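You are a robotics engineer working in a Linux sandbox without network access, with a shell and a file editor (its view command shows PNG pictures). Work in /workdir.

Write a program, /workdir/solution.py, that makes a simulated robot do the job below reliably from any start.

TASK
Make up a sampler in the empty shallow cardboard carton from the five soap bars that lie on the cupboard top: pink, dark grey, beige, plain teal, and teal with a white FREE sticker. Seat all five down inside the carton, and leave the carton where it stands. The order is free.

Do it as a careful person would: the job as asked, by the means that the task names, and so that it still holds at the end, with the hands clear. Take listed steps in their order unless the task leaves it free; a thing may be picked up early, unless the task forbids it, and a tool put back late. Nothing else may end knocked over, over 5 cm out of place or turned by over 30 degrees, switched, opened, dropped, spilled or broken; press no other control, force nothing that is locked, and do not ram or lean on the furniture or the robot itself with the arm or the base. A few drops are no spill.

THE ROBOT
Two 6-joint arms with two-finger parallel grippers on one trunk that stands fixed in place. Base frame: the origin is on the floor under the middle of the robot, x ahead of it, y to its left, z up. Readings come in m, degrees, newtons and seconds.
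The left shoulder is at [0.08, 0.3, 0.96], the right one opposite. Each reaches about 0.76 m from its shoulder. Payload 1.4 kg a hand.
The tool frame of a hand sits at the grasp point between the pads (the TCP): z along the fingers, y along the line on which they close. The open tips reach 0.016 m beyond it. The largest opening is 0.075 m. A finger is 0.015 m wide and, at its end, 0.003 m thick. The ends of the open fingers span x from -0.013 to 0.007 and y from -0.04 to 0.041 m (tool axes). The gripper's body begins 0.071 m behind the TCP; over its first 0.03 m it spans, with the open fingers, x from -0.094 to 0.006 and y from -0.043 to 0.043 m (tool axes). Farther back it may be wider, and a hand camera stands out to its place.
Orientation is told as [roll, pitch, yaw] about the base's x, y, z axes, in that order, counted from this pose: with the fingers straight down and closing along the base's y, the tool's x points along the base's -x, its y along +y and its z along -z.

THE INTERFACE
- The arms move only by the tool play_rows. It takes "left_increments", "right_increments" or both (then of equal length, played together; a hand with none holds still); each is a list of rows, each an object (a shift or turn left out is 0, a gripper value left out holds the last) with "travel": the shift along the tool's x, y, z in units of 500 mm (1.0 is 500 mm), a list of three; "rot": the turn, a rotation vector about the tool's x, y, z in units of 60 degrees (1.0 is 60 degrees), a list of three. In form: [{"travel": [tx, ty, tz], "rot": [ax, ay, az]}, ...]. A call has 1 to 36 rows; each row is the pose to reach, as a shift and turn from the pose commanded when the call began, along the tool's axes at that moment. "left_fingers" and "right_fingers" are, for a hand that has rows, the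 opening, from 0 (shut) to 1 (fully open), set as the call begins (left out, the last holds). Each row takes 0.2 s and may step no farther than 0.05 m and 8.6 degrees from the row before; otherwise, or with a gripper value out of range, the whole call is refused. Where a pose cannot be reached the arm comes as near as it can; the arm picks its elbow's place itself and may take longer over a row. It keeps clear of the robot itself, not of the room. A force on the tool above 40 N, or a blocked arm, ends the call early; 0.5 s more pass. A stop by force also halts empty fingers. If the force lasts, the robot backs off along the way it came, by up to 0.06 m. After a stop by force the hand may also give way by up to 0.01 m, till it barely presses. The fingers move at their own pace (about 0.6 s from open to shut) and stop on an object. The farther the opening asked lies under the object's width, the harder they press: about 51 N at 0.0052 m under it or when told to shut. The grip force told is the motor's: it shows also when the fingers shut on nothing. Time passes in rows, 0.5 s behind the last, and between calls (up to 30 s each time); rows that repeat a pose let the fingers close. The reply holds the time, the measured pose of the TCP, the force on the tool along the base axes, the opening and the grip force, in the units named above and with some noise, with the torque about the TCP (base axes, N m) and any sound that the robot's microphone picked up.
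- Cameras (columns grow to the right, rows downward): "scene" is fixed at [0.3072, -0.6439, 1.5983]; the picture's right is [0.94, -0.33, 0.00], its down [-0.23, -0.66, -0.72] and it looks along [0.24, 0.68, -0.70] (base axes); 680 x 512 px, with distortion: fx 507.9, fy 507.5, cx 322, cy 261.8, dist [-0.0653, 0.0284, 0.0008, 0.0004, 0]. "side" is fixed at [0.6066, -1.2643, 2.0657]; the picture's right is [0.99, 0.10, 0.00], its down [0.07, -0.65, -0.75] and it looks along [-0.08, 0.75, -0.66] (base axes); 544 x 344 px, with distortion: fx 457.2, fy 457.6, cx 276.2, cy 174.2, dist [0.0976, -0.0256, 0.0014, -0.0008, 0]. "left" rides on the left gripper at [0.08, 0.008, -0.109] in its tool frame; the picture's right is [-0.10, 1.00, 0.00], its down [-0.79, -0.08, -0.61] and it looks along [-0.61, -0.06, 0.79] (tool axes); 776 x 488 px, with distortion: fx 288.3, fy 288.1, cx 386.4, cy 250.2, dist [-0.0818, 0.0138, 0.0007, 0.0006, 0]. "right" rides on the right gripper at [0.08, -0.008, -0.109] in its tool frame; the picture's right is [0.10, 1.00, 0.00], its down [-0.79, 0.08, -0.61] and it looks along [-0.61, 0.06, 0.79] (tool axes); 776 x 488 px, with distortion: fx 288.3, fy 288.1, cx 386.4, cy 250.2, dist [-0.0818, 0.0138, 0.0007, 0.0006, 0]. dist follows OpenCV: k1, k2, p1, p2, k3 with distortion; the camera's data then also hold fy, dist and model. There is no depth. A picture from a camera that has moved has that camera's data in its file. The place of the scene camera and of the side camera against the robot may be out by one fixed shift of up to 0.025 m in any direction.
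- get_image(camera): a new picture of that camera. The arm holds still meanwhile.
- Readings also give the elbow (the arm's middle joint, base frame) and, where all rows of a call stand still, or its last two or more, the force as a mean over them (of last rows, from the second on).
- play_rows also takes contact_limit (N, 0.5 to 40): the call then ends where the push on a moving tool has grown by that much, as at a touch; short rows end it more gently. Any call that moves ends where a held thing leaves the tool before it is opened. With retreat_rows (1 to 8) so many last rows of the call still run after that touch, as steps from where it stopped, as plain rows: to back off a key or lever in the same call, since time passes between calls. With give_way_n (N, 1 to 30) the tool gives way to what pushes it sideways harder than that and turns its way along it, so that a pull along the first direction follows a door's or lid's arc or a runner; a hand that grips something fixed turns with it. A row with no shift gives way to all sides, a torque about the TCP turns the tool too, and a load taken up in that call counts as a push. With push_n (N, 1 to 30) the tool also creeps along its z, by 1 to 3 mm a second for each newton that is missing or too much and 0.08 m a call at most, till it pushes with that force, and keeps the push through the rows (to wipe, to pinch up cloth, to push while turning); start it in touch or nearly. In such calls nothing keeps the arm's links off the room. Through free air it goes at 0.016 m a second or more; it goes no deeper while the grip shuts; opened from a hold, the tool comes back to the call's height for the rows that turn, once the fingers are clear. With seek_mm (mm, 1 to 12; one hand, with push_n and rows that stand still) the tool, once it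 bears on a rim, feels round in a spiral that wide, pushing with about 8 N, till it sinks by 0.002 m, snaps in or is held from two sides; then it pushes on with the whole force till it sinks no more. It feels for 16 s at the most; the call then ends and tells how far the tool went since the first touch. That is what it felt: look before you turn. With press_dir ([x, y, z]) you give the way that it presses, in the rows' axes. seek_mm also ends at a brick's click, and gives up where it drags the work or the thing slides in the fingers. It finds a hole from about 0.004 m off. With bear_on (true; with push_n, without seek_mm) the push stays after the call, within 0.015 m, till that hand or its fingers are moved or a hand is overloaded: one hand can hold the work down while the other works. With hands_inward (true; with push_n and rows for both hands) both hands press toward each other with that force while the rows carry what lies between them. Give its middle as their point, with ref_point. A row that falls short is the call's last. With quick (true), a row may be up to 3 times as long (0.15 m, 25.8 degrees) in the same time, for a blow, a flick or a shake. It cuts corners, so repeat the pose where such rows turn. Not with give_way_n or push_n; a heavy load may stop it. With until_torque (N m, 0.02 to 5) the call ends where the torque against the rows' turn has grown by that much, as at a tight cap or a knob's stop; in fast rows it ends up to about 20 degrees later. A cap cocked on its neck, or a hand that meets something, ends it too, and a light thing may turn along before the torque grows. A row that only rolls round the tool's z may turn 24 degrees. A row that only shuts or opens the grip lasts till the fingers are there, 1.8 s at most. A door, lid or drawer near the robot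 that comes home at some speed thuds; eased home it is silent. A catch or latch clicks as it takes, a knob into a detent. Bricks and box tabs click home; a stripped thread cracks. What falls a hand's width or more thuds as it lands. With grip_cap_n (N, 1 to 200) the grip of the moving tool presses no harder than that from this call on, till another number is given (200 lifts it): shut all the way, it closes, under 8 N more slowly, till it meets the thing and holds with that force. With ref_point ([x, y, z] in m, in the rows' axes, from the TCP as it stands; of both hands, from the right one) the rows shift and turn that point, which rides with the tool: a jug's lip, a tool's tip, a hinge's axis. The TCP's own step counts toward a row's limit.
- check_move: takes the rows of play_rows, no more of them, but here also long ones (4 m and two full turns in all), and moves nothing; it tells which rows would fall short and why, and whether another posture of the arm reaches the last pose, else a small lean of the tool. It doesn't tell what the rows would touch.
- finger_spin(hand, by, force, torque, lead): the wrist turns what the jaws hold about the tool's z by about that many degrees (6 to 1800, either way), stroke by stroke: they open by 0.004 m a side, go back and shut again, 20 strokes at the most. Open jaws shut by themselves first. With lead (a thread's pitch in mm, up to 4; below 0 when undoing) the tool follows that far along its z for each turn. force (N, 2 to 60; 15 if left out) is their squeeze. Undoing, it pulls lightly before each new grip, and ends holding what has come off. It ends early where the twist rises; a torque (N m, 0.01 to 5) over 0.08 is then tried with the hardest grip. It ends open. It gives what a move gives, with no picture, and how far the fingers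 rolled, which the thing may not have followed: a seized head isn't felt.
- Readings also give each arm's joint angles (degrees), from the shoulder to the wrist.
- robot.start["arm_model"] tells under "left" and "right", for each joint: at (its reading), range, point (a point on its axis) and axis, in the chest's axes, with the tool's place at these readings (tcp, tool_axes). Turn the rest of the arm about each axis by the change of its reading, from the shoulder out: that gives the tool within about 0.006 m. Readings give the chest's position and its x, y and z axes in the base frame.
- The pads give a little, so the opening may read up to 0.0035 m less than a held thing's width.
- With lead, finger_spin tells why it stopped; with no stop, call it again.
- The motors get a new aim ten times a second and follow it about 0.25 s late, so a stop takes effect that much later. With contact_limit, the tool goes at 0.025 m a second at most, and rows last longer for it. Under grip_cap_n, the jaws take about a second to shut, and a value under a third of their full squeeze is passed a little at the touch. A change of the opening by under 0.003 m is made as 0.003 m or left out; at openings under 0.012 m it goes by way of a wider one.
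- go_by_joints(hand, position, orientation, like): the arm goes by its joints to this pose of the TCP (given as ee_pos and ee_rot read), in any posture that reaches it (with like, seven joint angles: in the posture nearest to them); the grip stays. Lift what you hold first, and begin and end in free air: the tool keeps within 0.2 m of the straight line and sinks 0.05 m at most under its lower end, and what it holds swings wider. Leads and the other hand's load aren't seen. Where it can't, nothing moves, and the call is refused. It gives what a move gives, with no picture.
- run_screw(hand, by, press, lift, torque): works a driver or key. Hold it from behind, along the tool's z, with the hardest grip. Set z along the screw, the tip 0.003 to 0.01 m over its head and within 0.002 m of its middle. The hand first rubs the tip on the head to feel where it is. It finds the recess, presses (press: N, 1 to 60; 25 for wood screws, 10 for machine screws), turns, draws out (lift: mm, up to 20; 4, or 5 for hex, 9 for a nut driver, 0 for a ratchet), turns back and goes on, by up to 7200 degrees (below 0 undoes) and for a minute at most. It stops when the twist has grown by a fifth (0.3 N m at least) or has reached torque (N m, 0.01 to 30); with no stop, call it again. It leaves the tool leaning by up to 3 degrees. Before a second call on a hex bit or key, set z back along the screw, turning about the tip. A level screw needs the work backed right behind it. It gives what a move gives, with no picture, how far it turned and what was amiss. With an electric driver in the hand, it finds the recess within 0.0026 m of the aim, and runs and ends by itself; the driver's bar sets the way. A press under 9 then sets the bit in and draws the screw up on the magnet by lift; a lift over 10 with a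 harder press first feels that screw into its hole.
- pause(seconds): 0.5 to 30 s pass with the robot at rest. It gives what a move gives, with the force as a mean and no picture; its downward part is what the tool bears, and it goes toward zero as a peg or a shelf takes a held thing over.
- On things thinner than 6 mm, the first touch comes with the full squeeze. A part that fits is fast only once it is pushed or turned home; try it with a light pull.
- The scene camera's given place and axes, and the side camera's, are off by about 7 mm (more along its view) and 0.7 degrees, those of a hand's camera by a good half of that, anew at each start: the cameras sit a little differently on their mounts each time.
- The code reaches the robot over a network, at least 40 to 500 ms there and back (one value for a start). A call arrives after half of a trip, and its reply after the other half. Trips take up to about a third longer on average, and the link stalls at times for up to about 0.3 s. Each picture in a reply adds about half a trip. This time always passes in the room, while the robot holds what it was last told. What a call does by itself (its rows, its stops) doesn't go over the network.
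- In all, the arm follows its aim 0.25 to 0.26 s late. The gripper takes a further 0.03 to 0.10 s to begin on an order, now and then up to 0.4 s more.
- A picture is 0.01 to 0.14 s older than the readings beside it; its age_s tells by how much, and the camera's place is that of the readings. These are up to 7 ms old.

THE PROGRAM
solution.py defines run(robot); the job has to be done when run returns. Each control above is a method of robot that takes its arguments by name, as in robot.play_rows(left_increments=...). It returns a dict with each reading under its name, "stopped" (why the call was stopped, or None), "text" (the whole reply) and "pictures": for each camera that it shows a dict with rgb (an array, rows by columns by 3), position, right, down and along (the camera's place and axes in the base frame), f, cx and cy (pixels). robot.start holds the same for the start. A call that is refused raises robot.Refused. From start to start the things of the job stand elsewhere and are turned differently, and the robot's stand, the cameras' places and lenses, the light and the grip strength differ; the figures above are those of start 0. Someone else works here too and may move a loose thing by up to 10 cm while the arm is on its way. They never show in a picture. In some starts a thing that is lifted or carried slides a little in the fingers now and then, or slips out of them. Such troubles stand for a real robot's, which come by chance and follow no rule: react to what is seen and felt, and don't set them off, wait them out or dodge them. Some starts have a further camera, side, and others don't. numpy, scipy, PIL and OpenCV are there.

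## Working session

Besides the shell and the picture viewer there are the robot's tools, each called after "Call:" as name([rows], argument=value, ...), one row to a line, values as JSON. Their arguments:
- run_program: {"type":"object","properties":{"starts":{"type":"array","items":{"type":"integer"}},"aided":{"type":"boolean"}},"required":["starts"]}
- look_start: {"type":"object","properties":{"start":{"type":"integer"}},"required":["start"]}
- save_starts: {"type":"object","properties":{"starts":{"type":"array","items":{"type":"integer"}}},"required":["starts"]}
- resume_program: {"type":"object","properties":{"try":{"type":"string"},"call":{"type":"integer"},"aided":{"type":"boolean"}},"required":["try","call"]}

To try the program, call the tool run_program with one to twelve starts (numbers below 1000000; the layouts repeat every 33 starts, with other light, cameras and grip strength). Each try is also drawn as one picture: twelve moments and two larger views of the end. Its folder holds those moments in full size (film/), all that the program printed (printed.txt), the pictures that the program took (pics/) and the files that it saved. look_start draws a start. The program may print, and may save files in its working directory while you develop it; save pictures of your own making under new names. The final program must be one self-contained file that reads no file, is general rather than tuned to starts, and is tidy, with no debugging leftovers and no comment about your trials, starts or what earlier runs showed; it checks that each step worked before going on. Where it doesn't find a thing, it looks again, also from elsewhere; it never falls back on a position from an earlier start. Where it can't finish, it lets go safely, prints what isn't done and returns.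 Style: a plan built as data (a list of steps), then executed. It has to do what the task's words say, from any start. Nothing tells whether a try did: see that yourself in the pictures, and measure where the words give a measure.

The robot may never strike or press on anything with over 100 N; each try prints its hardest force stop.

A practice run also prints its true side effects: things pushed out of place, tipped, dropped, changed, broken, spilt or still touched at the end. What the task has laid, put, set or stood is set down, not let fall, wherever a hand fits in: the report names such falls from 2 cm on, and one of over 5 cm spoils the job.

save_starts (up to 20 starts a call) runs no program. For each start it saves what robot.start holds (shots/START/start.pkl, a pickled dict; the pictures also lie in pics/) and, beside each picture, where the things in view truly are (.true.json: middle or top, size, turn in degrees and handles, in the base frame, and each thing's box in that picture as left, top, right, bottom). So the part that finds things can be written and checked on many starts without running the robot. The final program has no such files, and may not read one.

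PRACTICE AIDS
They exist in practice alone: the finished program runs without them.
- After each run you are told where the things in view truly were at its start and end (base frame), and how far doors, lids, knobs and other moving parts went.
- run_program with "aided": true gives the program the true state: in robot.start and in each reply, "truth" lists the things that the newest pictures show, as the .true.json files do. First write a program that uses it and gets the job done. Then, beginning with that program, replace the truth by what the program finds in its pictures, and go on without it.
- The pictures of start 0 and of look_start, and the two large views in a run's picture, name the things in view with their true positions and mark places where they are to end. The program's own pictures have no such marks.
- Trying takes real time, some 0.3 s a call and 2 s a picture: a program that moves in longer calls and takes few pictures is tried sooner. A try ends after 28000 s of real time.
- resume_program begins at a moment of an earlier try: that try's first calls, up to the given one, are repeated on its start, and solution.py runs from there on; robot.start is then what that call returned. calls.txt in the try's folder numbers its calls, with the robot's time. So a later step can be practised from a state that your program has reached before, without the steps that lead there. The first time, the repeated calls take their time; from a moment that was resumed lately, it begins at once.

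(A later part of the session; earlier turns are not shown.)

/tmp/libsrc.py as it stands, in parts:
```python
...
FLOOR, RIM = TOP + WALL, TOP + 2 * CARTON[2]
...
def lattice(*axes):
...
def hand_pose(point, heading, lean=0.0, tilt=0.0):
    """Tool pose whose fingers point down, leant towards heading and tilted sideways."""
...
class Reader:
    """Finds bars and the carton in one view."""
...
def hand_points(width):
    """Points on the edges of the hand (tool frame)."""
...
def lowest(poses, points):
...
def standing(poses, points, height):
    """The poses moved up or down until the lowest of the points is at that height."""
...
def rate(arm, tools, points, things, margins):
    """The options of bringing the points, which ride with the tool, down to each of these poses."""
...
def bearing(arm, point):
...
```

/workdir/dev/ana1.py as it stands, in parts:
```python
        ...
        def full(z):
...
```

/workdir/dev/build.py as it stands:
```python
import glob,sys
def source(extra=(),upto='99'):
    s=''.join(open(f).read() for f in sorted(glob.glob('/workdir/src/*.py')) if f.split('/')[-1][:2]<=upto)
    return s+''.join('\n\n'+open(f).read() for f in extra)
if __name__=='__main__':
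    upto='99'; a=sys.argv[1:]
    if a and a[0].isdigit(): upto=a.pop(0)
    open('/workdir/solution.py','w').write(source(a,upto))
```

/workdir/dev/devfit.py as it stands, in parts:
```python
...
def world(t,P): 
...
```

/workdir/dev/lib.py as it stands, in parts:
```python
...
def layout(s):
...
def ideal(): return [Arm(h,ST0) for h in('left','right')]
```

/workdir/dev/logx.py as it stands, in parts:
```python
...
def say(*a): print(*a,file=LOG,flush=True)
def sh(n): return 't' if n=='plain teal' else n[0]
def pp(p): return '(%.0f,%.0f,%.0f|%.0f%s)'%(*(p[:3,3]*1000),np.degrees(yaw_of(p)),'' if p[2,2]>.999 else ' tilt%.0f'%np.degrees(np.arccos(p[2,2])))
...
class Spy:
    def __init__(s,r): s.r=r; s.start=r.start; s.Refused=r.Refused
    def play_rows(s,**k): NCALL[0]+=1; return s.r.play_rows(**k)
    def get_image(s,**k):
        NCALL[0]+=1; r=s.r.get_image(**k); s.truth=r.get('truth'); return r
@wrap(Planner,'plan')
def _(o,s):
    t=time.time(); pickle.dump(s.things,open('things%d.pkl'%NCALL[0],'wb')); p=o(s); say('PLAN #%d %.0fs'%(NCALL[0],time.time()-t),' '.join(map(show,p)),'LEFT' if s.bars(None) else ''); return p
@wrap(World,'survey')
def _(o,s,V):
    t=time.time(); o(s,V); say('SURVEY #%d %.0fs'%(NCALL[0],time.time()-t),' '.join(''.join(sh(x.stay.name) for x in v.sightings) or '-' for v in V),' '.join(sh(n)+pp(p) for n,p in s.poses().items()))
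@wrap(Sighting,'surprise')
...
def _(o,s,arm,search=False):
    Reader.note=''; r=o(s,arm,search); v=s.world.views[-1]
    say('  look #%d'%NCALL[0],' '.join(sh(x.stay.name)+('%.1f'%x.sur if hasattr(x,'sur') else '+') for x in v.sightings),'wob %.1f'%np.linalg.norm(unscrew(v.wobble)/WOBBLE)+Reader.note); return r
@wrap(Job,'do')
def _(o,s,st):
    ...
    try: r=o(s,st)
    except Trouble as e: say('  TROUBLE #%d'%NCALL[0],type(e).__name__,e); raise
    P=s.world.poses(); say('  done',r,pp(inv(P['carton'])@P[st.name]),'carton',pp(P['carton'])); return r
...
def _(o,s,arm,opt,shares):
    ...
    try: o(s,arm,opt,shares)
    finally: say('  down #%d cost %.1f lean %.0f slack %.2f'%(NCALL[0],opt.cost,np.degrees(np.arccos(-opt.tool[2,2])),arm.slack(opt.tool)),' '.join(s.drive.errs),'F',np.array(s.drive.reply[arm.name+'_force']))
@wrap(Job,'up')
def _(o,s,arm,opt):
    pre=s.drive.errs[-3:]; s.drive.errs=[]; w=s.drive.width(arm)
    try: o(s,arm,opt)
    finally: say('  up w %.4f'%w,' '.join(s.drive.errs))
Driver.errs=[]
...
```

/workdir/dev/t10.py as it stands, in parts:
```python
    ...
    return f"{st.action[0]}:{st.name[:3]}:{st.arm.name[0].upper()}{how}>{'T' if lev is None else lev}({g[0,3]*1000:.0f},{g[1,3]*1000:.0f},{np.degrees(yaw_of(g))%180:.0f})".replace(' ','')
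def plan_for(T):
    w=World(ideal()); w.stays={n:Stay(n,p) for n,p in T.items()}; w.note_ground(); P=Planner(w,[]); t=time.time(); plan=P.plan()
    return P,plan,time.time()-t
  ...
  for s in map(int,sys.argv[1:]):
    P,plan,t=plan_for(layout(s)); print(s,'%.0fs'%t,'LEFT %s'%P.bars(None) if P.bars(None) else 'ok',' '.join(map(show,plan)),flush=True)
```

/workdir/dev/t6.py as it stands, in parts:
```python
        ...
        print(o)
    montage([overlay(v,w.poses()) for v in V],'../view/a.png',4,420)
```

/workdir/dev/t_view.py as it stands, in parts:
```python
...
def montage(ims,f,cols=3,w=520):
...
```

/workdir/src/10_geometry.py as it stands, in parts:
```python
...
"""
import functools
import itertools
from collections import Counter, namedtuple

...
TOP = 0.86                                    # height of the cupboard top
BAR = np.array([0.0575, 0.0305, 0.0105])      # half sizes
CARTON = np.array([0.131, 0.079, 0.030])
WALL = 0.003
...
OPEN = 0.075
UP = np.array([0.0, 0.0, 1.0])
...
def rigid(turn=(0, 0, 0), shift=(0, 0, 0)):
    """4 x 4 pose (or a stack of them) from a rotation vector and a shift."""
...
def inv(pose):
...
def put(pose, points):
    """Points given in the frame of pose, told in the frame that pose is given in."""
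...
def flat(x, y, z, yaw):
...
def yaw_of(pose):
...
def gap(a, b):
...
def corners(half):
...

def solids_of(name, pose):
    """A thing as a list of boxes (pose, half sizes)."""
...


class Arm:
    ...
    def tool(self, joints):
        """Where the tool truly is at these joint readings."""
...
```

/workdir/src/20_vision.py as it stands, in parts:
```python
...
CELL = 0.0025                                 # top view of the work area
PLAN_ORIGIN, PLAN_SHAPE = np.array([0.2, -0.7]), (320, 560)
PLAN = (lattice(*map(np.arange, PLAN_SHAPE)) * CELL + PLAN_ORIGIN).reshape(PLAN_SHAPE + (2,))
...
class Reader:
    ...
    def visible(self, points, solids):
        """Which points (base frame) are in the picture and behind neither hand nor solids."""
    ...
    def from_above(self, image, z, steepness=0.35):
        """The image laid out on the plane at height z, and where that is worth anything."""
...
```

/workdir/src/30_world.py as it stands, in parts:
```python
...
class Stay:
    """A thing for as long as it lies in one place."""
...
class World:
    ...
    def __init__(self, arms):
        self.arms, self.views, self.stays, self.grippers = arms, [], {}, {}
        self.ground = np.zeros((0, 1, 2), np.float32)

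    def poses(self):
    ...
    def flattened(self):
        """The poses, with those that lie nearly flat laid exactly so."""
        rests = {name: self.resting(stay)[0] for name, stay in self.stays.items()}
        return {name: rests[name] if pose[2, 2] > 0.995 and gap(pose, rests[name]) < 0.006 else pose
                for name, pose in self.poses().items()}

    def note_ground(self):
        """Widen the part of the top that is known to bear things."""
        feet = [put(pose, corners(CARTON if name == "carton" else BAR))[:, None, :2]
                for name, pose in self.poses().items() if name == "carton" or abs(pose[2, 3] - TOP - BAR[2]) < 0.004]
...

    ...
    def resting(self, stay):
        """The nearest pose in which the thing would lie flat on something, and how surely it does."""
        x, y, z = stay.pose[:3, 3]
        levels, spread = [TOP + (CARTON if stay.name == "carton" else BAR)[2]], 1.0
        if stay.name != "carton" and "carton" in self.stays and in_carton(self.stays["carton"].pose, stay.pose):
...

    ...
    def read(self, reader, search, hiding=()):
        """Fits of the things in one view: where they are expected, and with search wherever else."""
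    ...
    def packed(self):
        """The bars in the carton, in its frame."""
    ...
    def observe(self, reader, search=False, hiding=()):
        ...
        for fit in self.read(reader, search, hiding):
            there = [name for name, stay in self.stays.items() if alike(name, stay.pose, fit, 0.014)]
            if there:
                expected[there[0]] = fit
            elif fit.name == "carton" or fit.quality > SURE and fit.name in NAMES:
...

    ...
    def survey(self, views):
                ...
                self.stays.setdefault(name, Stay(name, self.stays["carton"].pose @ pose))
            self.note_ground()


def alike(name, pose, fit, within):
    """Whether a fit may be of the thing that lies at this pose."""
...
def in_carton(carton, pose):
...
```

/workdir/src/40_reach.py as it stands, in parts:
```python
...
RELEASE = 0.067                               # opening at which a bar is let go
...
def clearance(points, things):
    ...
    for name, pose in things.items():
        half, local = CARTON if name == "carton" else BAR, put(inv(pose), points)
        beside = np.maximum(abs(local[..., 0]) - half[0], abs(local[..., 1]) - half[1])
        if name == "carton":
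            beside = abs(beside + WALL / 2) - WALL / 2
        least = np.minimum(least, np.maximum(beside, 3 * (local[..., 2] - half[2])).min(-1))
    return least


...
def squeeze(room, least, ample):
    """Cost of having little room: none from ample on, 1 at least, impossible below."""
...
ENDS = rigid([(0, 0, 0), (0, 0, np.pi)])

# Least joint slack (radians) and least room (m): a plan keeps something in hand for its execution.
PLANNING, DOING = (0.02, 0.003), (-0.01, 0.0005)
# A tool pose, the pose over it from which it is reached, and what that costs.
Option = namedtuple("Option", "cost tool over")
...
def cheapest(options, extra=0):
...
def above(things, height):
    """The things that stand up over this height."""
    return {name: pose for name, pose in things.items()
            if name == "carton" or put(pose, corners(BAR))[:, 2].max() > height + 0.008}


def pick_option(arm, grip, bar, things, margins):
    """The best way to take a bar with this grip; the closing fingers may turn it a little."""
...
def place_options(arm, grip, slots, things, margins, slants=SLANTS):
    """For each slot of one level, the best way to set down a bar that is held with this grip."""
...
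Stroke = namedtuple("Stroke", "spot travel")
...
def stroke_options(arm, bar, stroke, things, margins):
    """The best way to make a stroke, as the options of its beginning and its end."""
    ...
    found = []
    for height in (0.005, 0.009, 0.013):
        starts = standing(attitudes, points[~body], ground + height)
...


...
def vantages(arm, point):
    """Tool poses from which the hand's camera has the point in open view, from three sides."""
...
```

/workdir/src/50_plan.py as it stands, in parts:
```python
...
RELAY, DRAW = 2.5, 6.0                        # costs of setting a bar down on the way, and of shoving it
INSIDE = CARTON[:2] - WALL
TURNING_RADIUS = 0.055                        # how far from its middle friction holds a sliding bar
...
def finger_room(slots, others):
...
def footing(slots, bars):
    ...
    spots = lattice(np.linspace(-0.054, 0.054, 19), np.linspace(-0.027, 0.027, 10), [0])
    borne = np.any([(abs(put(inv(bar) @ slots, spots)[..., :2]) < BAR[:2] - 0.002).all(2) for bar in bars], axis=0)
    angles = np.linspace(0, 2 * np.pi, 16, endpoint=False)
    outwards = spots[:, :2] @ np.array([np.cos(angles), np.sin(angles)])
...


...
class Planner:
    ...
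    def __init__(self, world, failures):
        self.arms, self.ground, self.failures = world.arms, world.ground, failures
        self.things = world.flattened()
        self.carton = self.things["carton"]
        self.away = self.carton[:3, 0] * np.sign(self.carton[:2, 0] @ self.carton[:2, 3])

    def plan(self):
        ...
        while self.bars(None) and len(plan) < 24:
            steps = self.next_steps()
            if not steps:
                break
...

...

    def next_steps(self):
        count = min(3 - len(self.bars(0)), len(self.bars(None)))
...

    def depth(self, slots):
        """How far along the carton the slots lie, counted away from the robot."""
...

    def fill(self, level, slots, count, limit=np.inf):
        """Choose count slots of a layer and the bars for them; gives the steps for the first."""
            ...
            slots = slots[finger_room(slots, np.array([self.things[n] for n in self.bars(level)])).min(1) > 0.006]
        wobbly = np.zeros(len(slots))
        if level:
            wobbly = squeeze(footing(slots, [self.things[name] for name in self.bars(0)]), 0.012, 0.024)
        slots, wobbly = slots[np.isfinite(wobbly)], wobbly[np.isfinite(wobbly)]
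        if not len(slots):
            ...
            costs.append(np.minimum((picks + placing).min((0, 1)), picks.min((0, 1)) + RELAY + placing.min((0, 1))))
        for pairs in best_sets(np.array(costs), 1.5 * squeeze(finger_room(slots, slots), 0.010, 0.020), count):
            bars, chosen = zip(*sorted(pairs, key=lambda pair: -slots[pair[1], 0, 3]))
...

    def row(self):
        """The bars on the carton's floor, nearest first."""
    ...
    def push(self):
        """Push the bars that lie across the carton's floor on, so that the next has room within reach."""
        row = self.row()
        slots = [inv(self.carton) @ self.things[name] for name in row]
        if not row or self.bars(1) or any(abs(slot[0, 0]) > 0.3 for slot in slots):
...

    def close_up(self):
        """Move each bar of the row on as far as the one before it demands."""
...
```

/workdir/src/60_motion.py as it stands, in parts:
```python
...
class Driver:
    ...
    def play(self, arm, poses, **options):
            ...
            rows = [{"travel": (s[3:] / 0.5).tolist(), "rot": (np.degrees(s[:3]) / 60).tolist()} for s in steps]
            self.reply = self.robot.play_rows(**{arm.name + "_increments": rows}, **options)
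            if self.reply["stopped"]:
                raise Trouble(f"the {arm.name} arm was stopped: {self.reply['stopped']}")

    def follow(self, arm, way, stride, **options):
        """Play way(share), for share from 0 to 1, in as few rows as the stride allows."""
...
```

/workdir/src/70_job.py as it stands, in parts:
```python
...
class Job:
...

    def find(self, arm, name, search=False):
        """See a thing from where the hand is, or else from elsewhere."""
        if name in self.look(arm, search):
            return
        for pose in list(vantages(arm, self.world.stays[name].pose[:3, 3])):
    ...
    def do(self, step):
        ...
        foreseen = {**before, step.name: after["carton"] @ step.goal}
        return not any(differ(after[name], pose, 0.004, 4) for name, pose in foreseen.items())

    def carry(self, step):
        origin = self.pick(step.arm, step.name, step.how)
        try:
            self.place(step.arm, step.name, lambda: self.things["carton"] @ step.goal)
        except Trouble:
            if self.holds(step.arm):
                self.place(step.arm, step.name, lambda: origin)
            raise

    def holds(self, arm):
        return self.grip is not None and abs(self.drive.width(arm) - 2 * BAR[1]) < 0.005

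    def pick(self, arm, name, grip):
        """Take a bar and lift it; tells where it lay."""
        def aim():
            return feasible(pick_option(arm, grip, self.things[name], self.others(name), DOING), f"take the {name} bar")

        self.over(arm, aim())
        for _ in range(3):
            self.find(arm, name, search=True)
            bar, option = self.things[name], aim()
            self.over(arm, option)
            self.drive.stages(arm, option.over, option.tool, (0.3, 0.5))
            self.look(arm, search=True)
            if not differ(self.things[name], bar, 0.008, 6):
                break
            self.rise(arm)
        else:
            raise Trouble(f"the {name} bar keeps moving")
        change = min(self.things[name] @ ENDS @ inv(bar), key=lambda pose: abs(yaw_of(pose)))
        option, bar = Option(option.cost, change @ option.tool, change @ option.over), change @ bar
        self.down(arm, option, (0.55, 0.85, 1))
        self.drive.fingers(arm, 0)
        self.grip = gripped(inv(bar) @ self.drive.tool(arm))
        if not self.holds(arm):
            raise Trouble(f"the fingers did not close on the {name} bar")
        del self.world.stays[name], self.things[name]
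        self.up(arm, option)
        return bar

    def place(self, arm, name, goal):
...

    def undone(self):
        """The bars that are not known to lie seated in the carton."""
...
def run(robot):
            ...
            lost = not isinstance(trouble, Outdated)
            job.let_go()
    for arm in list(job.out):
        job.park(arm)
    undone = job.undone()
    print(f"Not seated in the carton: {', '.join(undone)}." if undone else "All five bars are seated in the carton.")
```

View /workdir/view/a.png

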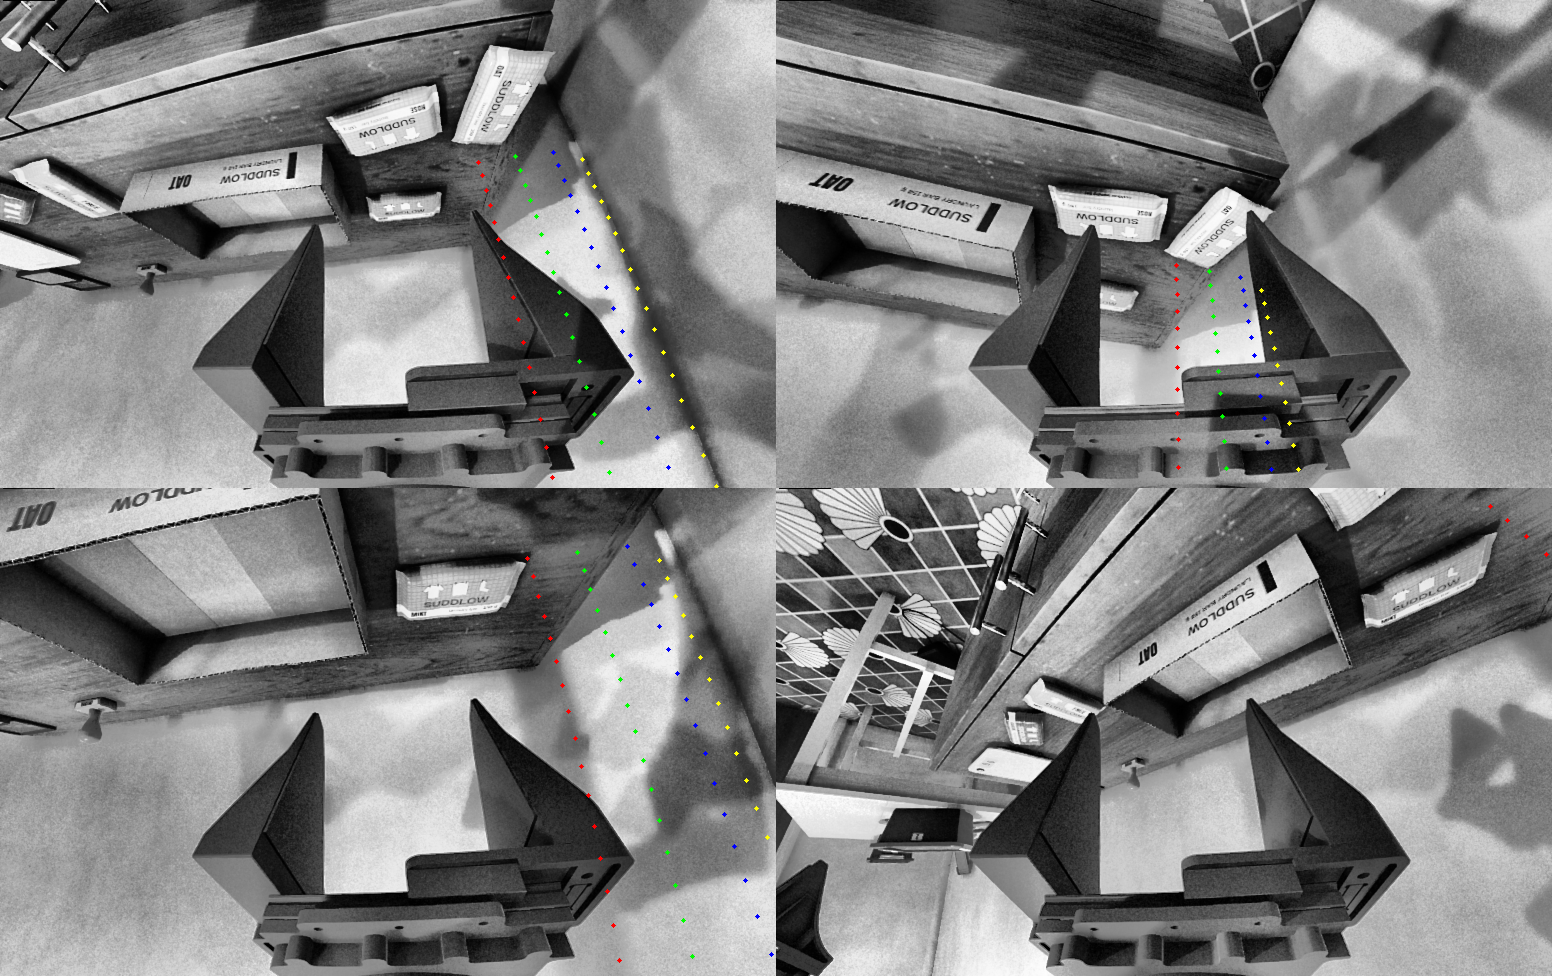

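```bash
cd /workdir; cp -r src /tmp/src_v1; python3 - <<'E'
import re
def sub(f,a,b,n=1):
    s=open(f).read(); assert s.count(a)>=1,(f,a); 
    if n==1: assert s.count(a)==1,(f,a,s.count(a))
    open(f,'w').write(s.replace(a,b))
V='src/20_vision.py'; W='src/30_world.py'; R='src/40_reach.py'; P='src/50_plan.py'; M='src/60_motion.py'; J='src/70_job.py'
sub('src/10_geometry.py','from collections import Counter, namedtuple','from collections import namedtuple')
sub('src/10_geometry.py','''def solids_of(name, pose):''','''def half_of(name):
    return CARTON if name == "carton" else BAR


def solids_of(name, pose):''')
open(V,'a').write('''

class Clutter:
    """Whatever else stands on the top: all within the wood's outline that has not the wood's tint."""

    def __init__(self, views, things, ground):
        def square(cells):
            return np.ones((cells, cells), np.uint8)

        points = np.dstack([PLAN, np.full(PLAN_SHAPE, TOP)])
        solids = [(pose, half_of(name) + 0.008) for name, pose in things.items()]
        plans, valid = [], []
        for reader in map(Reader, views):
            plan, worth = reader.from_above(reader.tint, TOP, 0.25)
            plans.append(plan)
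            valid.append(worth & reader.visible(points, solids))
        plans, valid = np.array(plans), np.array(valid)
        wood = np.median(plans[valid & self.filled((ground[..., ::-1] - PLAN_ORIGIN[::-1]) / CELL)], axis=0)
        votes = (valid * np.sign(np.linalg.norm(plans - wood, axis=3) - 0.14)).sum(0)
        bare = cv2.findNonZero(cv2.morphologyEx(np.uint8(votes < 0), cv2.MORPH_OPEN, square(15)))
        top = cv2.erode(np.uint8(self.filled(bare)), square(21)) > 0 if bare is not None else False
        sheen = (abs(put(inv(things["carton"]), points)[..., :2]) < CARTON[:2] + 0.04).all(2)
        taken = cv2.morphologyEx(np.uint8((votes > 0) & top & ~sheen), cv2.MORPH_OPEN, square(7))
        self.distances = (cv2.distanceTransform(1 - taken, cv2.DIST_L2, 5) - 1) * CELL

    @staticmethod
    def filled(cells):
        return cv2.fillConvexPoly(np.zeros(PLAN_SHAPE, np.uint8), cv2.convexHull(np.int32(cells)), 1) > 0

    def distance(self, points):
        cells = np.clip(np.int32((points[..., :2] - PLAN_ORIGIN) / CELL + 0.5), 0, np.subtract(PLAN_SHAPE, 1))
        return self.distances[cells[..., 0], cells[..., 1]]
''')
sub(W,'''        self.ground = np.zeros((0, 1, 2), np.float32)
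''','''        self.ground, self.clutter = np.zeros((0, 1, 2), np.float32), {}
''')
sub(W,'''        """The poses, with those that lie nearly flat laid exactly so."""
        rests = {name: self.resting(stay)[0] for name, stay in self.stays.items()}
        return {name: rests[name] if pose[2, 2] > 0.995 and gap(pose, rests[name]) < 0.006 else pose
                for name, pose in self.poses().items()}
''','''        """The poses of all things, with those that lie nearly flat laid exactly so."""
        rests = {name: self.resting(stay)[0] for name, stay in self.stays.items()}
        return self.clutter | {name: rests[name] if pose[2, 2] > 0.995 and gap(pose, rests[name]) < 0.006 else pose
                               for name, pose in self.poses().items()}
''')
sub(W,'corners(CARTON if name == "carton" else BAR)','corners(half_of(name))')
sub(W,'[TOP + (CARTON if stay.name == "carton" else BAR)[2]]','[TOP + half_of(stay.name)[2]]')
sub(W,'''            there = [name for name, stay in self.stays.items() if alike(name, stay.pose, fit, 0.014)]
''','''            there = [name for name, stay in self.stays.items()
                     if alike(name, stay.pose, fit, 0.014 if stay.sighted or fit.name not in name else 0.07)]
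''')
sub(W,'''            self.note_ground()

''','''            self.note_ground()
            self.clutter = {Clutter(views, self.poses(), self.ground): rigid(shift=(TOP + CARTON[2]) * UP)}

''')
sub(R,'''        half, local = CARTON if name == "carton" else BAR, put(inv(pose), points)
        beside = np.maximum(abs(local[..., 0]) - half[0], abs(local[..., 1]) - half[1])
        if name == "carton":
            beside = abs(beside + WALL / 2) - WALL / 2
''','''        half, local = half_of(name), put(inv(pose), points)
        beside = np.maximum(abs(local[..., 0]) - half[0], abs(local[..., 1]) - half[1])
        if name == "carton":
            beside = abs(beside + WALL / 2) - WALL / 2
        elif isinstance(name, Clutter):         # taken to be as tall as the carton
            half, beside = CARTON, name.distance(local)
''')
sub(R,'''# Least joint slack (radians) and least room (m): a plan keeps something in hand for its execution.
PLANNING, DOING = (0.02, 0.003), (-0.01, 0.0005)
''','''# Least joint slack (radians) and least room (m): a plan keeps something in hand for its execution.
ROOMY, TIGHT, DOING = (0.02, 0.003), (0.005, 0.0015), (-0.01, 0.0005)
''')
sub(R,'''    return {name: pose for name, pose in things.items()
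            if name == "carton" or put(pose, corners(BAR))[:, 2].max() > height + 0.008}''','''    return {name: pose for name, pose in things.items()
            if put(pose, corners(half_of(name)))[:, 2].max() > height + 0.008}''')
sub(R,'for height in (0.005, 0.009, 0.013):','for height in (0.004, 0.007):')
s=open(P).read().replace('PLANNING','self.margins'); open(P,'w').write(s)
sub(P,'''        self.things = world.flattened()
''','''        self.things, self.margins = world.flattened(), ROOMY
''')
sub(P,'''            steps = self.next_steps()
''','''            steps = self.next_steps(ROOMY) or self.next_steps(TIGHT)
''')
s=open(P).read(); a=s.index('    def next_steps'); b=s.index('    def depth')
s=s[:a]+'''    def next_steps(self, margins):
        """Fill the layer at ease if that can be; else by feeding bars in and pushing them on; else anyhow."""
        self.margins, level = margins, int(len(self.bars(0)) >= 3)
        slots, count = SLOTS[level], min(len(self.bars(None)), 2 if level else 3 - len(self.bars(0)))
        feed = slots[(abs(slots[:, 0, 0]) < 0.01) & (abs(slots[:, 1, 3]) < 0.008) & (abs(self.depth(slots) + 0.025) < 0.03)]
        return (self.fill(level, slots, count, EASE[level]) or self.push(level) or self.fill(level, feed, 1, EASE[level])
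                or self.fill(level, slots, count) or self.fill(level, slots, 1) or self.fill(1 - level, SLOTS[1 - level], 1))

'''+s[b:]
a=s.index('    def row(self)'); b=s.index('    def close_up')
s=s[:a]+'''    def row(self, level):
        """The bars of a layer, nearest first."""
        return sorted(self.bars(level), key=lambda name: self.depth(inv(self.carton) @ self.things[name]))

    def push(self, level):
        """Push the bars of a layer on along the carton, so that the next has room within reach."""
        row = self.row(level)
        lengthwise = [abs(self.things[name][:3, 0] @ self.away) > 0.3 for name in row]
        if not row or self.bars(level + 1) or len(row) > 1 and any(lengthwise):
            return None
        name, bar = row[0], self.things[row[0]]
        facing = max(bar[:3, :3] @ rigid(np.outer(range(4), UP) * np.pi / 2)[:, :3, :3], key=lambda axes: axes[:, 1] @ self.away)
        half, ahead = abs(facing.T @ bar[:3, :3]) @ BAR, self.away @ facing
        skew = np.arctan(-ahead[0] / ahead[1])
        reach = abs(ahead) @ half if abs(skew) > 0.15 else half[1] + 0.002
        room = INSIDE[0] - 0.006 - reach - 2 * BAR[1] * (len(row) - 1) - self.depth(inv(self.carton) @ bar)
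        best, step = 0.0, None
        for length, arm in itertools.product(np.arange(min(room, 0.05 if level else 1), 0.012, -0.01), self.arms):
            aside = np.clip(skew * (TURNING_RADIUS**2 + half[1] ** 2) / length, -0.45 * half[0], 0.45 * half[0])
            stroke = Stroke(facing @ (aside, -half[1], 0), length * self.away)
            end = slid(bar, stroke)[-1]
            if 60 * length + 1.5 > best and np.isfinite(self.wobbliness(level, end[None])[0]):
                gain = 60 * length + 2 - self.shoving(arm, name, stroke, self.without(*row))
                if gain > best:
                    best, step = gain, Step("shove", name, arm, stroke, inv(self.carton) @ end)
        return step and [step]

'''+s[b:]
open(P,'w').write(s)
sub(P,'        row = self.row()\n','        row = self.row(0)\n')
sub(P,'''INSIDE = CARTON''','''EASE = 1.5, 2.0                               # cost up to which setting down is easy, by layer
INSIDE = CARTON''')
sub(P,'''        wobbly = np.zeros(len(slots))
        if level:
            wobbly = squeeze(footing(slots, [self.things[name] for name in self.bars(0)]), 0.012, 0.024)
''','''        wobbly = self.wobbliness(level, slots)
''')
sub(P,'''    def fill(self, level''','''    def shoving(self, arm, name, stroke, things):
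        failed = sum(step.action == "shove" and step.name == name and step.arm is arm for step in self.failures)
        return stroke_options(arm, self.things[name], stroke, things, self.margins)[0].cost + 0.7 * failed

    def wobbliness(self, level, slots):
        """Cost of lying insecurely on the layer below."""
        if level and len(slots):
            return squeeze(footing(slots, [self.things[name] for name in self.bars(0)]), 0.012, 0.024)
        return np.zeros(len(slots))

    def fill(self, level''')
sub(P,'''    borne = np.any([(abs(put(inv(bar) @ slots, spots)[..., :2]) < BAR[:2] - 0.002).all(2) for bar in bars], axis=0)
''','''    borne = np.zeros((len(slots), len(spots)), bool)
    for bar in bars:
        borne |= (abs(put(inv(bar) @ slots, spots)[..., :2]) < BAR[:2] - 0.002).all(2)
''')
sub(P,'stroke_options(arm, bar, strokes[at], others, self.margins)[0].cost / 2','self.shoving(arm, name, strokes[at], others) / 2')
sub(P,'1.5 * squeeze(finger_room(slots, slots), 0.010, 0.020)','2.5 * squeeze(finger_room(slots, slots), 0.010, 0.020)')
sub(M,'''            self.reply = self.robot.play_rows(**{arm.name + "_increments": rows}, **options)
''','''            try:
                self.reply = self.robot.play_rows(**{arm.name + "_increments": rows}, **options)
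            except self.robot.Refused as refusal:
                raise Trouble(f"the {arm.name} arm refused to move: {refusal}") from refusal
''')
s=open(J).read(); a=s.index('    def carry(self'); b=s.index('    def undone')
s=s[:a]+'''    def carry(self, step):
        """Take a bar to its goal; if that fails with the bar still in hand, put it back."""
        arm, name = step.arm, step.name
        origin, bar = self.approach(arm, name, step.how)
        try:
            self.take(arm, name, origin, bar)
            self.place(arm, name, step.goal)
        except Trouble:
            if self.holds(arm):
                self.rise(arm)
                self.over(arm, origin)
                self.down(arm, origin, (0.3, 0.6, 0.85, 1))
                self.release(arm, name, origin, bar)
            raise

    def holds(self, arm):
        return self.grip is not None and abs(self.drive.width(arm) - 2 * BAR[1]) < 0.005

    def approach(self, arm, name, grip):
        """Bring the open fingers down round a bar; tells by which option, and where the bar lies."""
        def aim():
            return feasible(pick_option(arm, grip, self.things[name], self.others(name), DOING), f"take the {name} bar")

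        self.over(arm, aim())
        for again in range(4):
            self.find(arm, name)
            bar, option = self.things[name], aim()
            self.over(arm, option)
            self.drive.stages(arm, option.over, option.tool, (0.3, 0.5))
            shown = self.look(arm, search=True)
            if (name in shown or again) and not differ(self.things[name], bar, 0.008, 6):
                break
            self.rise(arm)
        else:
            raise Trouble(f"the {name} bar keeps moving")
        change = min(self.things[name] @ ENDS @ inv(bar), key=lambda pose: abs(yaw_of(pose)))
        option = Option(option.cost, change @ option.tool, change @ option.over)
        self.down(arm, option, (0.55, 0.85, 1))
        return option, change @ bar

    def take(self, arm, name, option, bar):
        self.drive.fingers(arm, 0)
        self.grip = gripped(inv(bar) @ self.drive.tool(arm))
        if not self.holds(arm):
            raise Trouble(f"the fingers did not close on the {name} bar")
        del self.world.stays[name], self.things[name]
        self.up(arm, option)

    def place(self, arm, name, goal):
        """Set the held bar down at a goal in the carton's frame."""
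        def slot():
            return self.things["carton"] @ goal

        def aim():
            slots = slot() @ rigid(np.outer(NUDGES[:, 2], UP), NUDGES * (1, 1, 0))
            departure = ((NUDGES / (0.005, 0.005, 0.07)) ** 2).sum(1)
            return feasible(cheapest(place_options(arm, self.grip, slots, self.things, DOING), departure),
                            f"set the {name} bar down")

        self.over(arm, aim())
        for _ in range(3):
            if in_carton(np.eye(4), goal):
                self.find(arm, "carton")
            else:
                self.look(arm)
            aimed, grip, option = slot(), self.grip, aim()
            self.over(arm, option)
            self.drive.stages(arm, option.over, option.tool, (0.15, 0.35))
            self.look(arm)
            if not self.holds(arm):
                raise Trouble(f"the {name} bar has slipped out")
            if not differ(slot(), aimed, 0.005, 3) and not differ(inv(self.grip), inv(grip), 0.004, 4):
                break
            self.rise(arm)
        change = slot() @ inv(aimed)
        option = Option(option.cost, change @ option.tool, change @ option.over)
        self.down(arm, option, (0.45, 0.7, 0.9, 1))
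        self.release(arm, name, option, aimed)
        self.find(arm, name)

    def release(self, arm, name, option, slot):
        bar = self.drive.tool(arm) @ inv(self.grip)
        self.drive.fingers(arm, RELEASE)
        self.grip = None
        self.world.stays[name] = Stay(name, flat(*bar[:2, 3], slot[2, 3], yaw_of(bar)))
        self.up(arm, option)
        self.drive.fingers(arm, OPEN, 1)

    def shove(self, step):
        """Slide a bar with the shut fingers."""
        def inspect():
            self.go(arm, next(vantages(arm, self.world.stays[name].pose[:3, 3]), posture(arm, *SURVEY[3])))
            self.find(arm, name)
            return self.things[name]

        arm, name, stroke = step.arm, step.name, step.how
        planned, bar = self.things[name], inspect()
        if differ(bar, planned, 0.008, 6):
            raise Outdated(f"the {name} bar has moved")
        row = self.world.packed() if in_carton(self.things["carton"], bar) else [name]
        begin, end = stroke_options(arm, bar, stroke, self.others(*row), DOING)
        feasible(begin, f"shove the {name} bar")
        self.drive.fingers(arm, 0, 1)
        self.over(arm, begin)
        self.down(arm, begin, (0.3, 0.6, 0.85, 1))
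        self.drive.stages(arm, begin.tool, end.tool, np.linspace(0, 1, 2 + int(gap(begin.tool, end.tool) / 0.025))[1:])
        self.drive.settle(arm, end.tool, 0.003, 1)
        self.up(arm, end)
        self.drive.fingers(arm, OPEN, 1)
        self.world.stays[name] = Stay(name, slid(bar, stroke)[-1])
        if (inspect() - bar)[:3, 3] @ stroke.travel < 0.25 * stroke.travel @ stroke.travel:
            raise Outdated(f"the {name} bar did not slide")

    def let_go(self):
        """Open the hands where they are, and take them out of the way."""
        self.grip = None
        for arm, _ in itertools.product(list(self.out), range(3)):
            with contextlib.suppress(Trouble):
                if arm in self.out:
                    if 0.01 < self.drive.width(arm) < RELEASE - 0.003:
                        self.drive.fingers(arm, RELEASE)
                    self.park(arm)
                    self.drive.fingers(arm, OPEN, 1)

'''+s[b:]
s=s.replace('''    def find(self, arm, name, search=False):
        """See a thing from where the hand is, or else from elsewhere."""
        if name in self.look(arm, search):
''','''    def find(self, arm, name):
        """See a thing from where the hand is, or else from elsewhere."""
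        if name in self.look(arm, search=self.grip is None):
''').replace('''    for arm in list(job.out):
        job.park(arm)
''','''    job.let_go()
''').replace("return not any(differ(after[name], pose, 0.004, 4) for name, pose in foreseen.items())","return foreseen.keys() == after.keys() and not any(differ(after[name], foreseen[name], 0.004, 4) for name in after)")
open(J,'w').write(s)
sub('src/10_geometry.py','import functools\n','import contextlib\nimport functools\n')
E
cd dev; cat > t11.py <<'E'
from t6 import *
ims=[]
for f in sorted(glob.glob('cache/w_*.pkl'))[:9]:
    w,V=pickle.load(open(f,'rb')); t=time.time()
    c=Clutter(V,w.poses(),w.ground)
    im=cv2.applyColorMap(np.uint8(np.clip(c.distances/0.1,0,1)*255),cv2.COLORMAP_TURBO)[...,::-1].copy(); im[c.distances<0]=0
    for n,p in w.poses().items(): cv2.polylines(im,[cv2.convexHull(np.int32((put(p,corners(half_of(n)))[:,1::-1]-PLAN_ORIGIN[::-1])/CELL))],True,(255,255,255))
    ims.append(im[::-1,::-1])
montage(ims,'../view/a.png',3,420)
E
python3 t11.py 2>&1 | tail -13
```

```text
(no output)
```

View /workdir/view/a.png

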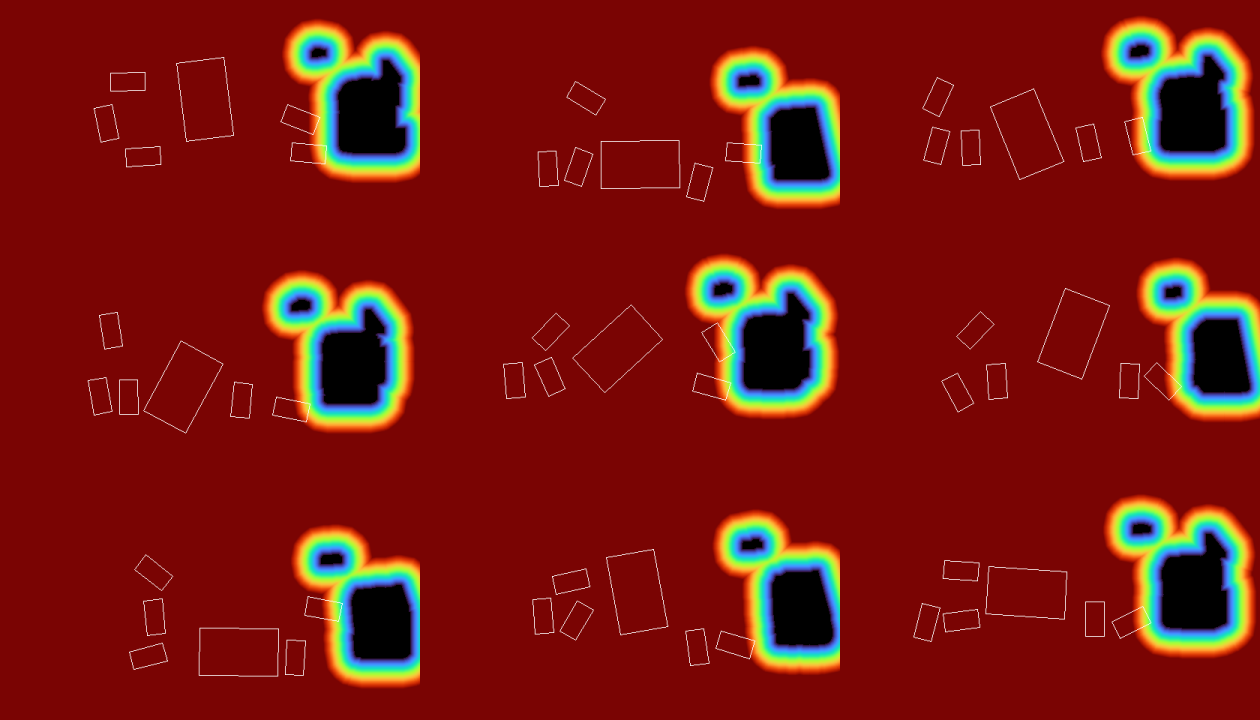

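```bash
cd /workdir/dev; python3 - <<'E'
s=open('logx.py').read()
s=s.replace("pickle.dump(s.things,open('things%d.pkl'%NCALL[0],'wb')); ","snap('plan',things={n:p for n,p in s.things.items() if isinstance(n,str)},arms=[vars(a) for a in s.arms],ground=s.ground); ")
s=s.replace("def sh(n)","SNAP=open('snaps.pkl','wb'); NPIC=[0]\ndef snap(kind,**k): pickle.dump(dict(kind=kind,call=NCALL[0],pic=NPIC[0],**k),SNAP); SNAP.flush()\ndef sh(n)")
s=s.replace("s.r=r; s.start=r.start; s.Refused=r.Refused","s.r=r; s.start=r.start; s.Refused=r.Refused")
s=s.replace("NCALL[0]+=1; r=s.r.get_image(**k)","NCALL[0]+=1; NPIC[0]+=1; r=s.r.get_image(**k)")
s=s.replace("    Reader.note=''; r=o(s,arm,search); v=s.world.views[-1]\n","""    before={n:(x.pose,x.sighted) for n,x in s.world.stays.items()}; a0=dict(vars(arm)); g0=s.grip
    Reader.note=''; r=o(s,arm,search); v=s.world.views[-1]
    snap('look',before=before,after=s.world.poses(),arm=a0,grip=g0,width=v.width,search=search,shown=r,pose=v.pose)
""")
s=s.replace("t=time.time(); o(s,V); say(","t=time.time(); b=s.poses(); o(s,V); snap('survey',before=b,after=s.poses(),arms=[dict(vars(a)) for a in s.arms],poses=[v.pose for v in V],clutter=[np.float16(c.distances) for c in s.clutter]); say(")
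s=s.replace("type(e).__name__,e); raise","type(e).__name__,str(e)[:110],'w %.4f'%s.drive.width(st.arm)); raise")
s=s.replace("say('  up w %.4f'%w,' '.join(s.drive.errs))","say('  up w %.4f'%w,' '.join(s.drive.errs),'| stroke '+' '.join(pre) if w<.01 else '')")
s=s.replace("pre=s.drive.errs[-3:]; s.drive.errs=[]","pre=s.drive.errs; s.drive.errs=[]")
s=s.replace("""'F',np.array(s.drive.reply[arm.name+'_force']))""","""'F',np.array(s.drive.reply[arm.name+'_force'])); s.drive.errs=[]""")
open('logx.py','w').write(s)
s=open('lib.py').read()
s+='''
def others_of(s):
    out={}
    for f in glob.glob(f'/workdir/shots/{s}/pics/*.true.json'):
        for t in json.load(open(f))['things']: out[t['name']]=t
    return np.array(out['kitchen scale']['centre'][:2])
def fake_clutter(c):
    taken=(abs(PLAN-c)<(.115,.09)).all(2)|(abs(PLAN-c-(.202,.16))<(.02,.033)).all(2)
    k=Clutter.__new__(Clutter); k.distances=(cv2.distanceTransform(np.uint8(~taken),cv2.DIST_L2,5)-1)*CELL
    return {k:rigid(shift=(TOP+CARTON[2])*UP)}
'''
open('lib.py','w').write(s)
s=open('t10.py').read()
s=s.replace("def plan_for(T):","def plan_for(T,c):").replace("w.note_ground();","w.note_ground(); w.clutter=fake_clutter(c);").replace("plan_for(layout(s))","plan_for(layout(s),others_of(s))")
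open('t10.py','w').write(s)
E
export OMP_NUM_THREADS=1; (python3 t10.py 0 2 4 6 8 10 12 14 16 18 > /tmp/a.txt 2>&1 & python3 t10.py 1 3 5 7 9 11 13 15 17 19 > /tmp/b.txt 2>&1; wait); sort -n /tmp/a.txt /tmp/b.txt | sed 's/(\[[^>]*>/>/g' | cut -c1-520
```

```text
0 6s LEFT ['dark grey', 'plain teal', 'stickered teal'] c:pin:L(46,0)>0(-41,0,90) c:bei:L(46,0)>1(-43,9,165)
1 13s ok c:bei:L(37,0)>0(82,0,90) c:pla:L(46,0)>0(-0,-7,90) c:pin:L(37,0)>0(-82,-7,90) c:sti:R(46,0)>1(34,0,60) c:dar:R(26,0)>1(-60,0,60)
2 21s ok c:pin:L(26,0)>0(-82,7,90) c:dar:R(14,0)>0(82,7,90) c:bei:L(37,0)>0(0,0,90) c:sti:R(0,0)>1(52,9,15) s:pla:L>T(-189,139,130) c:pla:L(37,18)>1(-62,0,105)
3 15s ok c:pin:L(46,0)>0(-53,-7,90) s:pin:L>0(-31,-7,90) s:pin:R>0(30,-7,90) s:pin:R>0(90,-7,90) c:bei:L(46,18)>0(18,-7,90) c:dar:R(26,0)>0(-58,-7,90) c:sti:R(46,0)>1(57,-8,180) s:pla:L>T(23,200,113) c:pla:L(46,0)>1(-62,-0,105)
4 16s ok c:pin:R(46,0)>0(47,-7,90) s:pin:R>0(-20,-7,90) s:pin:R>0(-89,-7,90) c:dar:R(37,0)>0(-18,0,90) c:sti:R(37,0)>0(64,0,90) s:pla:L>T(30,-172,139) c:pla:L(46,35)>T(134,-174,35) c:pla:R(46,35)>1(-62,0,75) s:bei:L>T(106,-250,128) c:bei:L(46,0)>1(47,-8,0)
5 7s ok c:sti:R(46,0)>0(0,0,90) c:pin:L(37,0)>0(-82,-7,90) c:bei:L(37,18)>0(82,-7,90) c:dar:R(46,18)>1(53,0,105) s:pla:L>T(-210,-10,30) c:pla:L(46,0)>1(-53,0,75)
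6 12s ok c:bei:L(46,18)>0(70,-7,90) c:sti:R(37,0)>0(0,-7,90) c:pin:L(46,0)>0(-76,-7,90) c:pla:L(46,35)>1(62,-0,105) c:dar:R(26,0)>1(-57,-17,0)
7 17s ok c:pin:L(37,0)>0(-82,0,90) c:dar:R(37,0)>0(0,7,90) c:sti:R(37,0)>0(82,0,90) c:bei:L(37,0)>1(-57,-8,180) c:pla:L(37,0)>1(62,-0,105)
8 18s ok c:pin:L(37,0)>0(0,0,90) c:sti:R(26,0)>0(82,-7,90) c:dar:R(26,0)>0(-82,-7,90) c:bei:L(37,35)>1(71,0,75) s:pla:L>T(-144,147,43) c:pla:L(46,35)>1(-48,17,0)
9 14s ok c:pin:L(46,0)>0(82,-0,90) c:dar:R(37,0)>0(6,-0,90) c:bei:L(46,0)>0(-76,-7,90) c:sti:R(46,0)>1(57,-17,180) s:pla:L>T(237,189,101) c:pla:L(46,0)>1(-62,0,75)
10 17s ok c:bei:L(26,0)>0(-82,-7,90) c:pin:L(0,0)>0(0,0,90) c:sti:R(37,0)>0(82,-7,90) c:pla:L(46,0)>1(-57,-17,0) c:dar:R(26,18)>1(75,0,90)
11 17s ok c:pin:L(46,0)>0(-82,7,90) c:bei:L(37,0)>0(-6,7,90) c:sti:R(46,0)>0(76,0,90) c:dar:R(46,0)>1(-57,17,0) s:pla:L>T(-178,-221,10) c:pla:L(46,18)>1(71,0,75)
12 14s ok c:sti:R(46,0)>0(-82,-7,90) c:pin:L(46,0)>0(-6,-0,90) c:dar:R(46,0)>0(76,7,90) c:bei:L(46,0)>1(-57,-0,180) c:pla:L(37,0)>1(62,-0,105)
13 16s ok c:sti:R(46,0)>0(82,-0,90) c:pin:L(37,0)>0(-0,-7,90) c:bei:R(46,35)>0(-76,7,90) s:pla:L>T(13,193,149) c:pla:L(46,0)>1(52,0,165) c:dar:R(26,0)>1(-75,-0,90)
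14 21s ok c:pin:L(26,0)>0(-82,7,90) c:dar:R(37,0)>0(0,0,90) c:sti:R(26,0)>0(82,-7,90) c:bei:L(46,0)>1(62,0,105) s:pla:L>T(-193,114,30) c:pla:L(37,0)>1(-57,-8,0)
15 15s ok c:bei:L(37,0)>0(74,-0,105) c:pin:L(37,0)>0(0,0,105) c:dar:R(26,35)>0(-74,0,105) c:sti:R(46,18)>1(27,0,75) s:pla:L>T(55,188,18) c:pla:L(37,0)>1(-65,-0,90)
16 12s ok c:pin:L(46,0)>0(-53,0,90) s:pin:R>0(30,0,90) s:pin:L>0(90,0,90) c:bei:L(46,0)>0(6,0,90) c:sti:R(46,18)>0(-82,7,90) c:pla:L(46,18)>1(27,0,75) s:dar:R>T(258,-175,70) c:dar:R(46,18)>1(-62,0,75)
17 6s LEFT ['pink', 'beige', 'plain teal'] c:dar:R(46,0)>0(-47,-0,90) c:sti:R(46,0)>1(-51,-8,30)
18 17s ok c:pin:L(37,0)>0(-82,7,90) c:dar:R(37,0)>0(-0,0,90) c:sti:R(26,0)>0(82,0,90) c:bei:L(37,18)>1(-37,7,90) c:pla:L(46,35)>1(47,0,90)
19 32s ok c:pin:L(37,0)>0(-82,7,90) c:bei:L(37,0)>0(0,0,90) s:dar:R>T(252,113,17) c:dar:R(14,0)>0(82,0,90) s:sti:R>T(208,37,103) c:sti:R(37,0)>1(-62,0,75) s:pla:L>T(-295,197,106) c:pla:L(37,0)>1(48,-8,0)
```

```bash
cd /workdir/dev; cat > t11.py <<'E'
from lib import *
for s,d in ((0,-.041),(17,-.047)):
  T=layout(s); C=T['carton']; bar=C@flat(d,0,WALL+BAR[2]-CARTON[2],np.pi/2); away=C[:3,0]
  pts=hand_points(0.); body=pts[:,2]<=-.05
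  A=np.radians(lattice(range(-60,61,10),range(20,64,3),range(-100,101,10)))
  for arm in ideal():
    for h in (.004,.007,.010):
      out=[]
      for adv in (-.006,.01,.03,.05):
        contact=bar[:3,3]-BAR[1]*away
        att=hand_pose(contact,A[:,0]+bearing(arm,contact),A[:,1])@rigid(np.outer(A[:,2],UP))
        st=standing(att,pts[~body],FLOOR+h); pl=put(st,pts[~body])-contact
        depth=np.where(pl[...,2]<BAR[2]+.001,pl@away,-np.inf)
        st[:,:3,3]+=np.outer(adv-depth.max(1),away)
        o=rate(arm,st,pts,{'carton':C},ROOMY); c=o.cost+squeeze(lowest(st,pts[body])-TOP,.006,.015); k=c.argmin()
        out.append('%.1f %s n%d'%(c[k],np.degrees(A[k]).round().astype(int).tolist(),np.isfinite(c).sum()))
      print(s,arm.name,h,' | '.join(out))
E
python3 t11.py
```

```text
0 left 0.004 0.0 [-40, 44, 0] n78 | 0.0 [-30, 44, -10] n205 | 0.0 [-30, 41, 40] n177 | 0.0 [-20, 41, 50] n183
0 left 0.007 0.0 [-40, 35, 40] n137 | 0.0 [-30, 41, 20] n278 | 0.0 [-30, 41, 40] n221 | 0.0 [-30, 47, 40] n220
0 left 0.01 0.0 [-40, 38, 30] n189 | 0.0 [-40, 44, 20] n353 | 0.0 [-30, 38, 60] n267 | 0.0 [-30, 47, 40] n271
0 right 0.004 0.9 [40, 35, -40] n12 | 0.0 [0, 38, 20] n114 | 0.0 [-20, 44, 10] n90 | 0.0 [-20, 47, 30] n123
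0 right 0.007 0.5 [50, 41, -30] n35 | 0.0 [-10, 41, 10] n177 | 0.0 [-20, 47, 0] n122 | 0.0 [-20, 47, 30] n152
0 right 0.01 0.0 [20, 38, 30] n72 | 0.0 [-20, 41, 10] n243 | 0.0 [-30, 50, 0] n151 | 0.0 [-20, 47, 30] n198
17 left 0.004 inf [-60, 20, -100] n0 | inf [-60, 20, -100] n0 | 1.3 [10, 50, 0] n7 | inf [-60, 20, -100] n0
17 left 0.007 inf [-60, 20, -100] n0 | inf [-60, 20, -100] n0 | 0.4 [0, 50, 0] n4 | 3.0 [10, 53, -30] n1
17 left 0.01 inf [-60, 20, -100] n0 | 1.2 [-20, 50, -20] n3 | 0.5 [0, 50, 0] n15 | 1.6 [0, 56, -50] n2
17 right 0.004 0.0 [40, 44, -10] n54 | 0.0 [-10, 35, 30] n155 | 0.0 [-30, 44, 10] n179 | 0.0 [-30, 41, 50] n183
17 right 0.007 0.0 [40, 38, -30] n87 | 0.0 [-20, 38, 20] n217 | 0.0 [-30, 44, 10] n238 | 0.0 [-30, 41, 50] n215
17 right 0.01 0.0 [40, 38, -30] n124 | 0.0 [-20, 38, 20] n280 | 0.0 [-40, 50, 0] n283 | 0.0 [-30, 41, 50] n248
```

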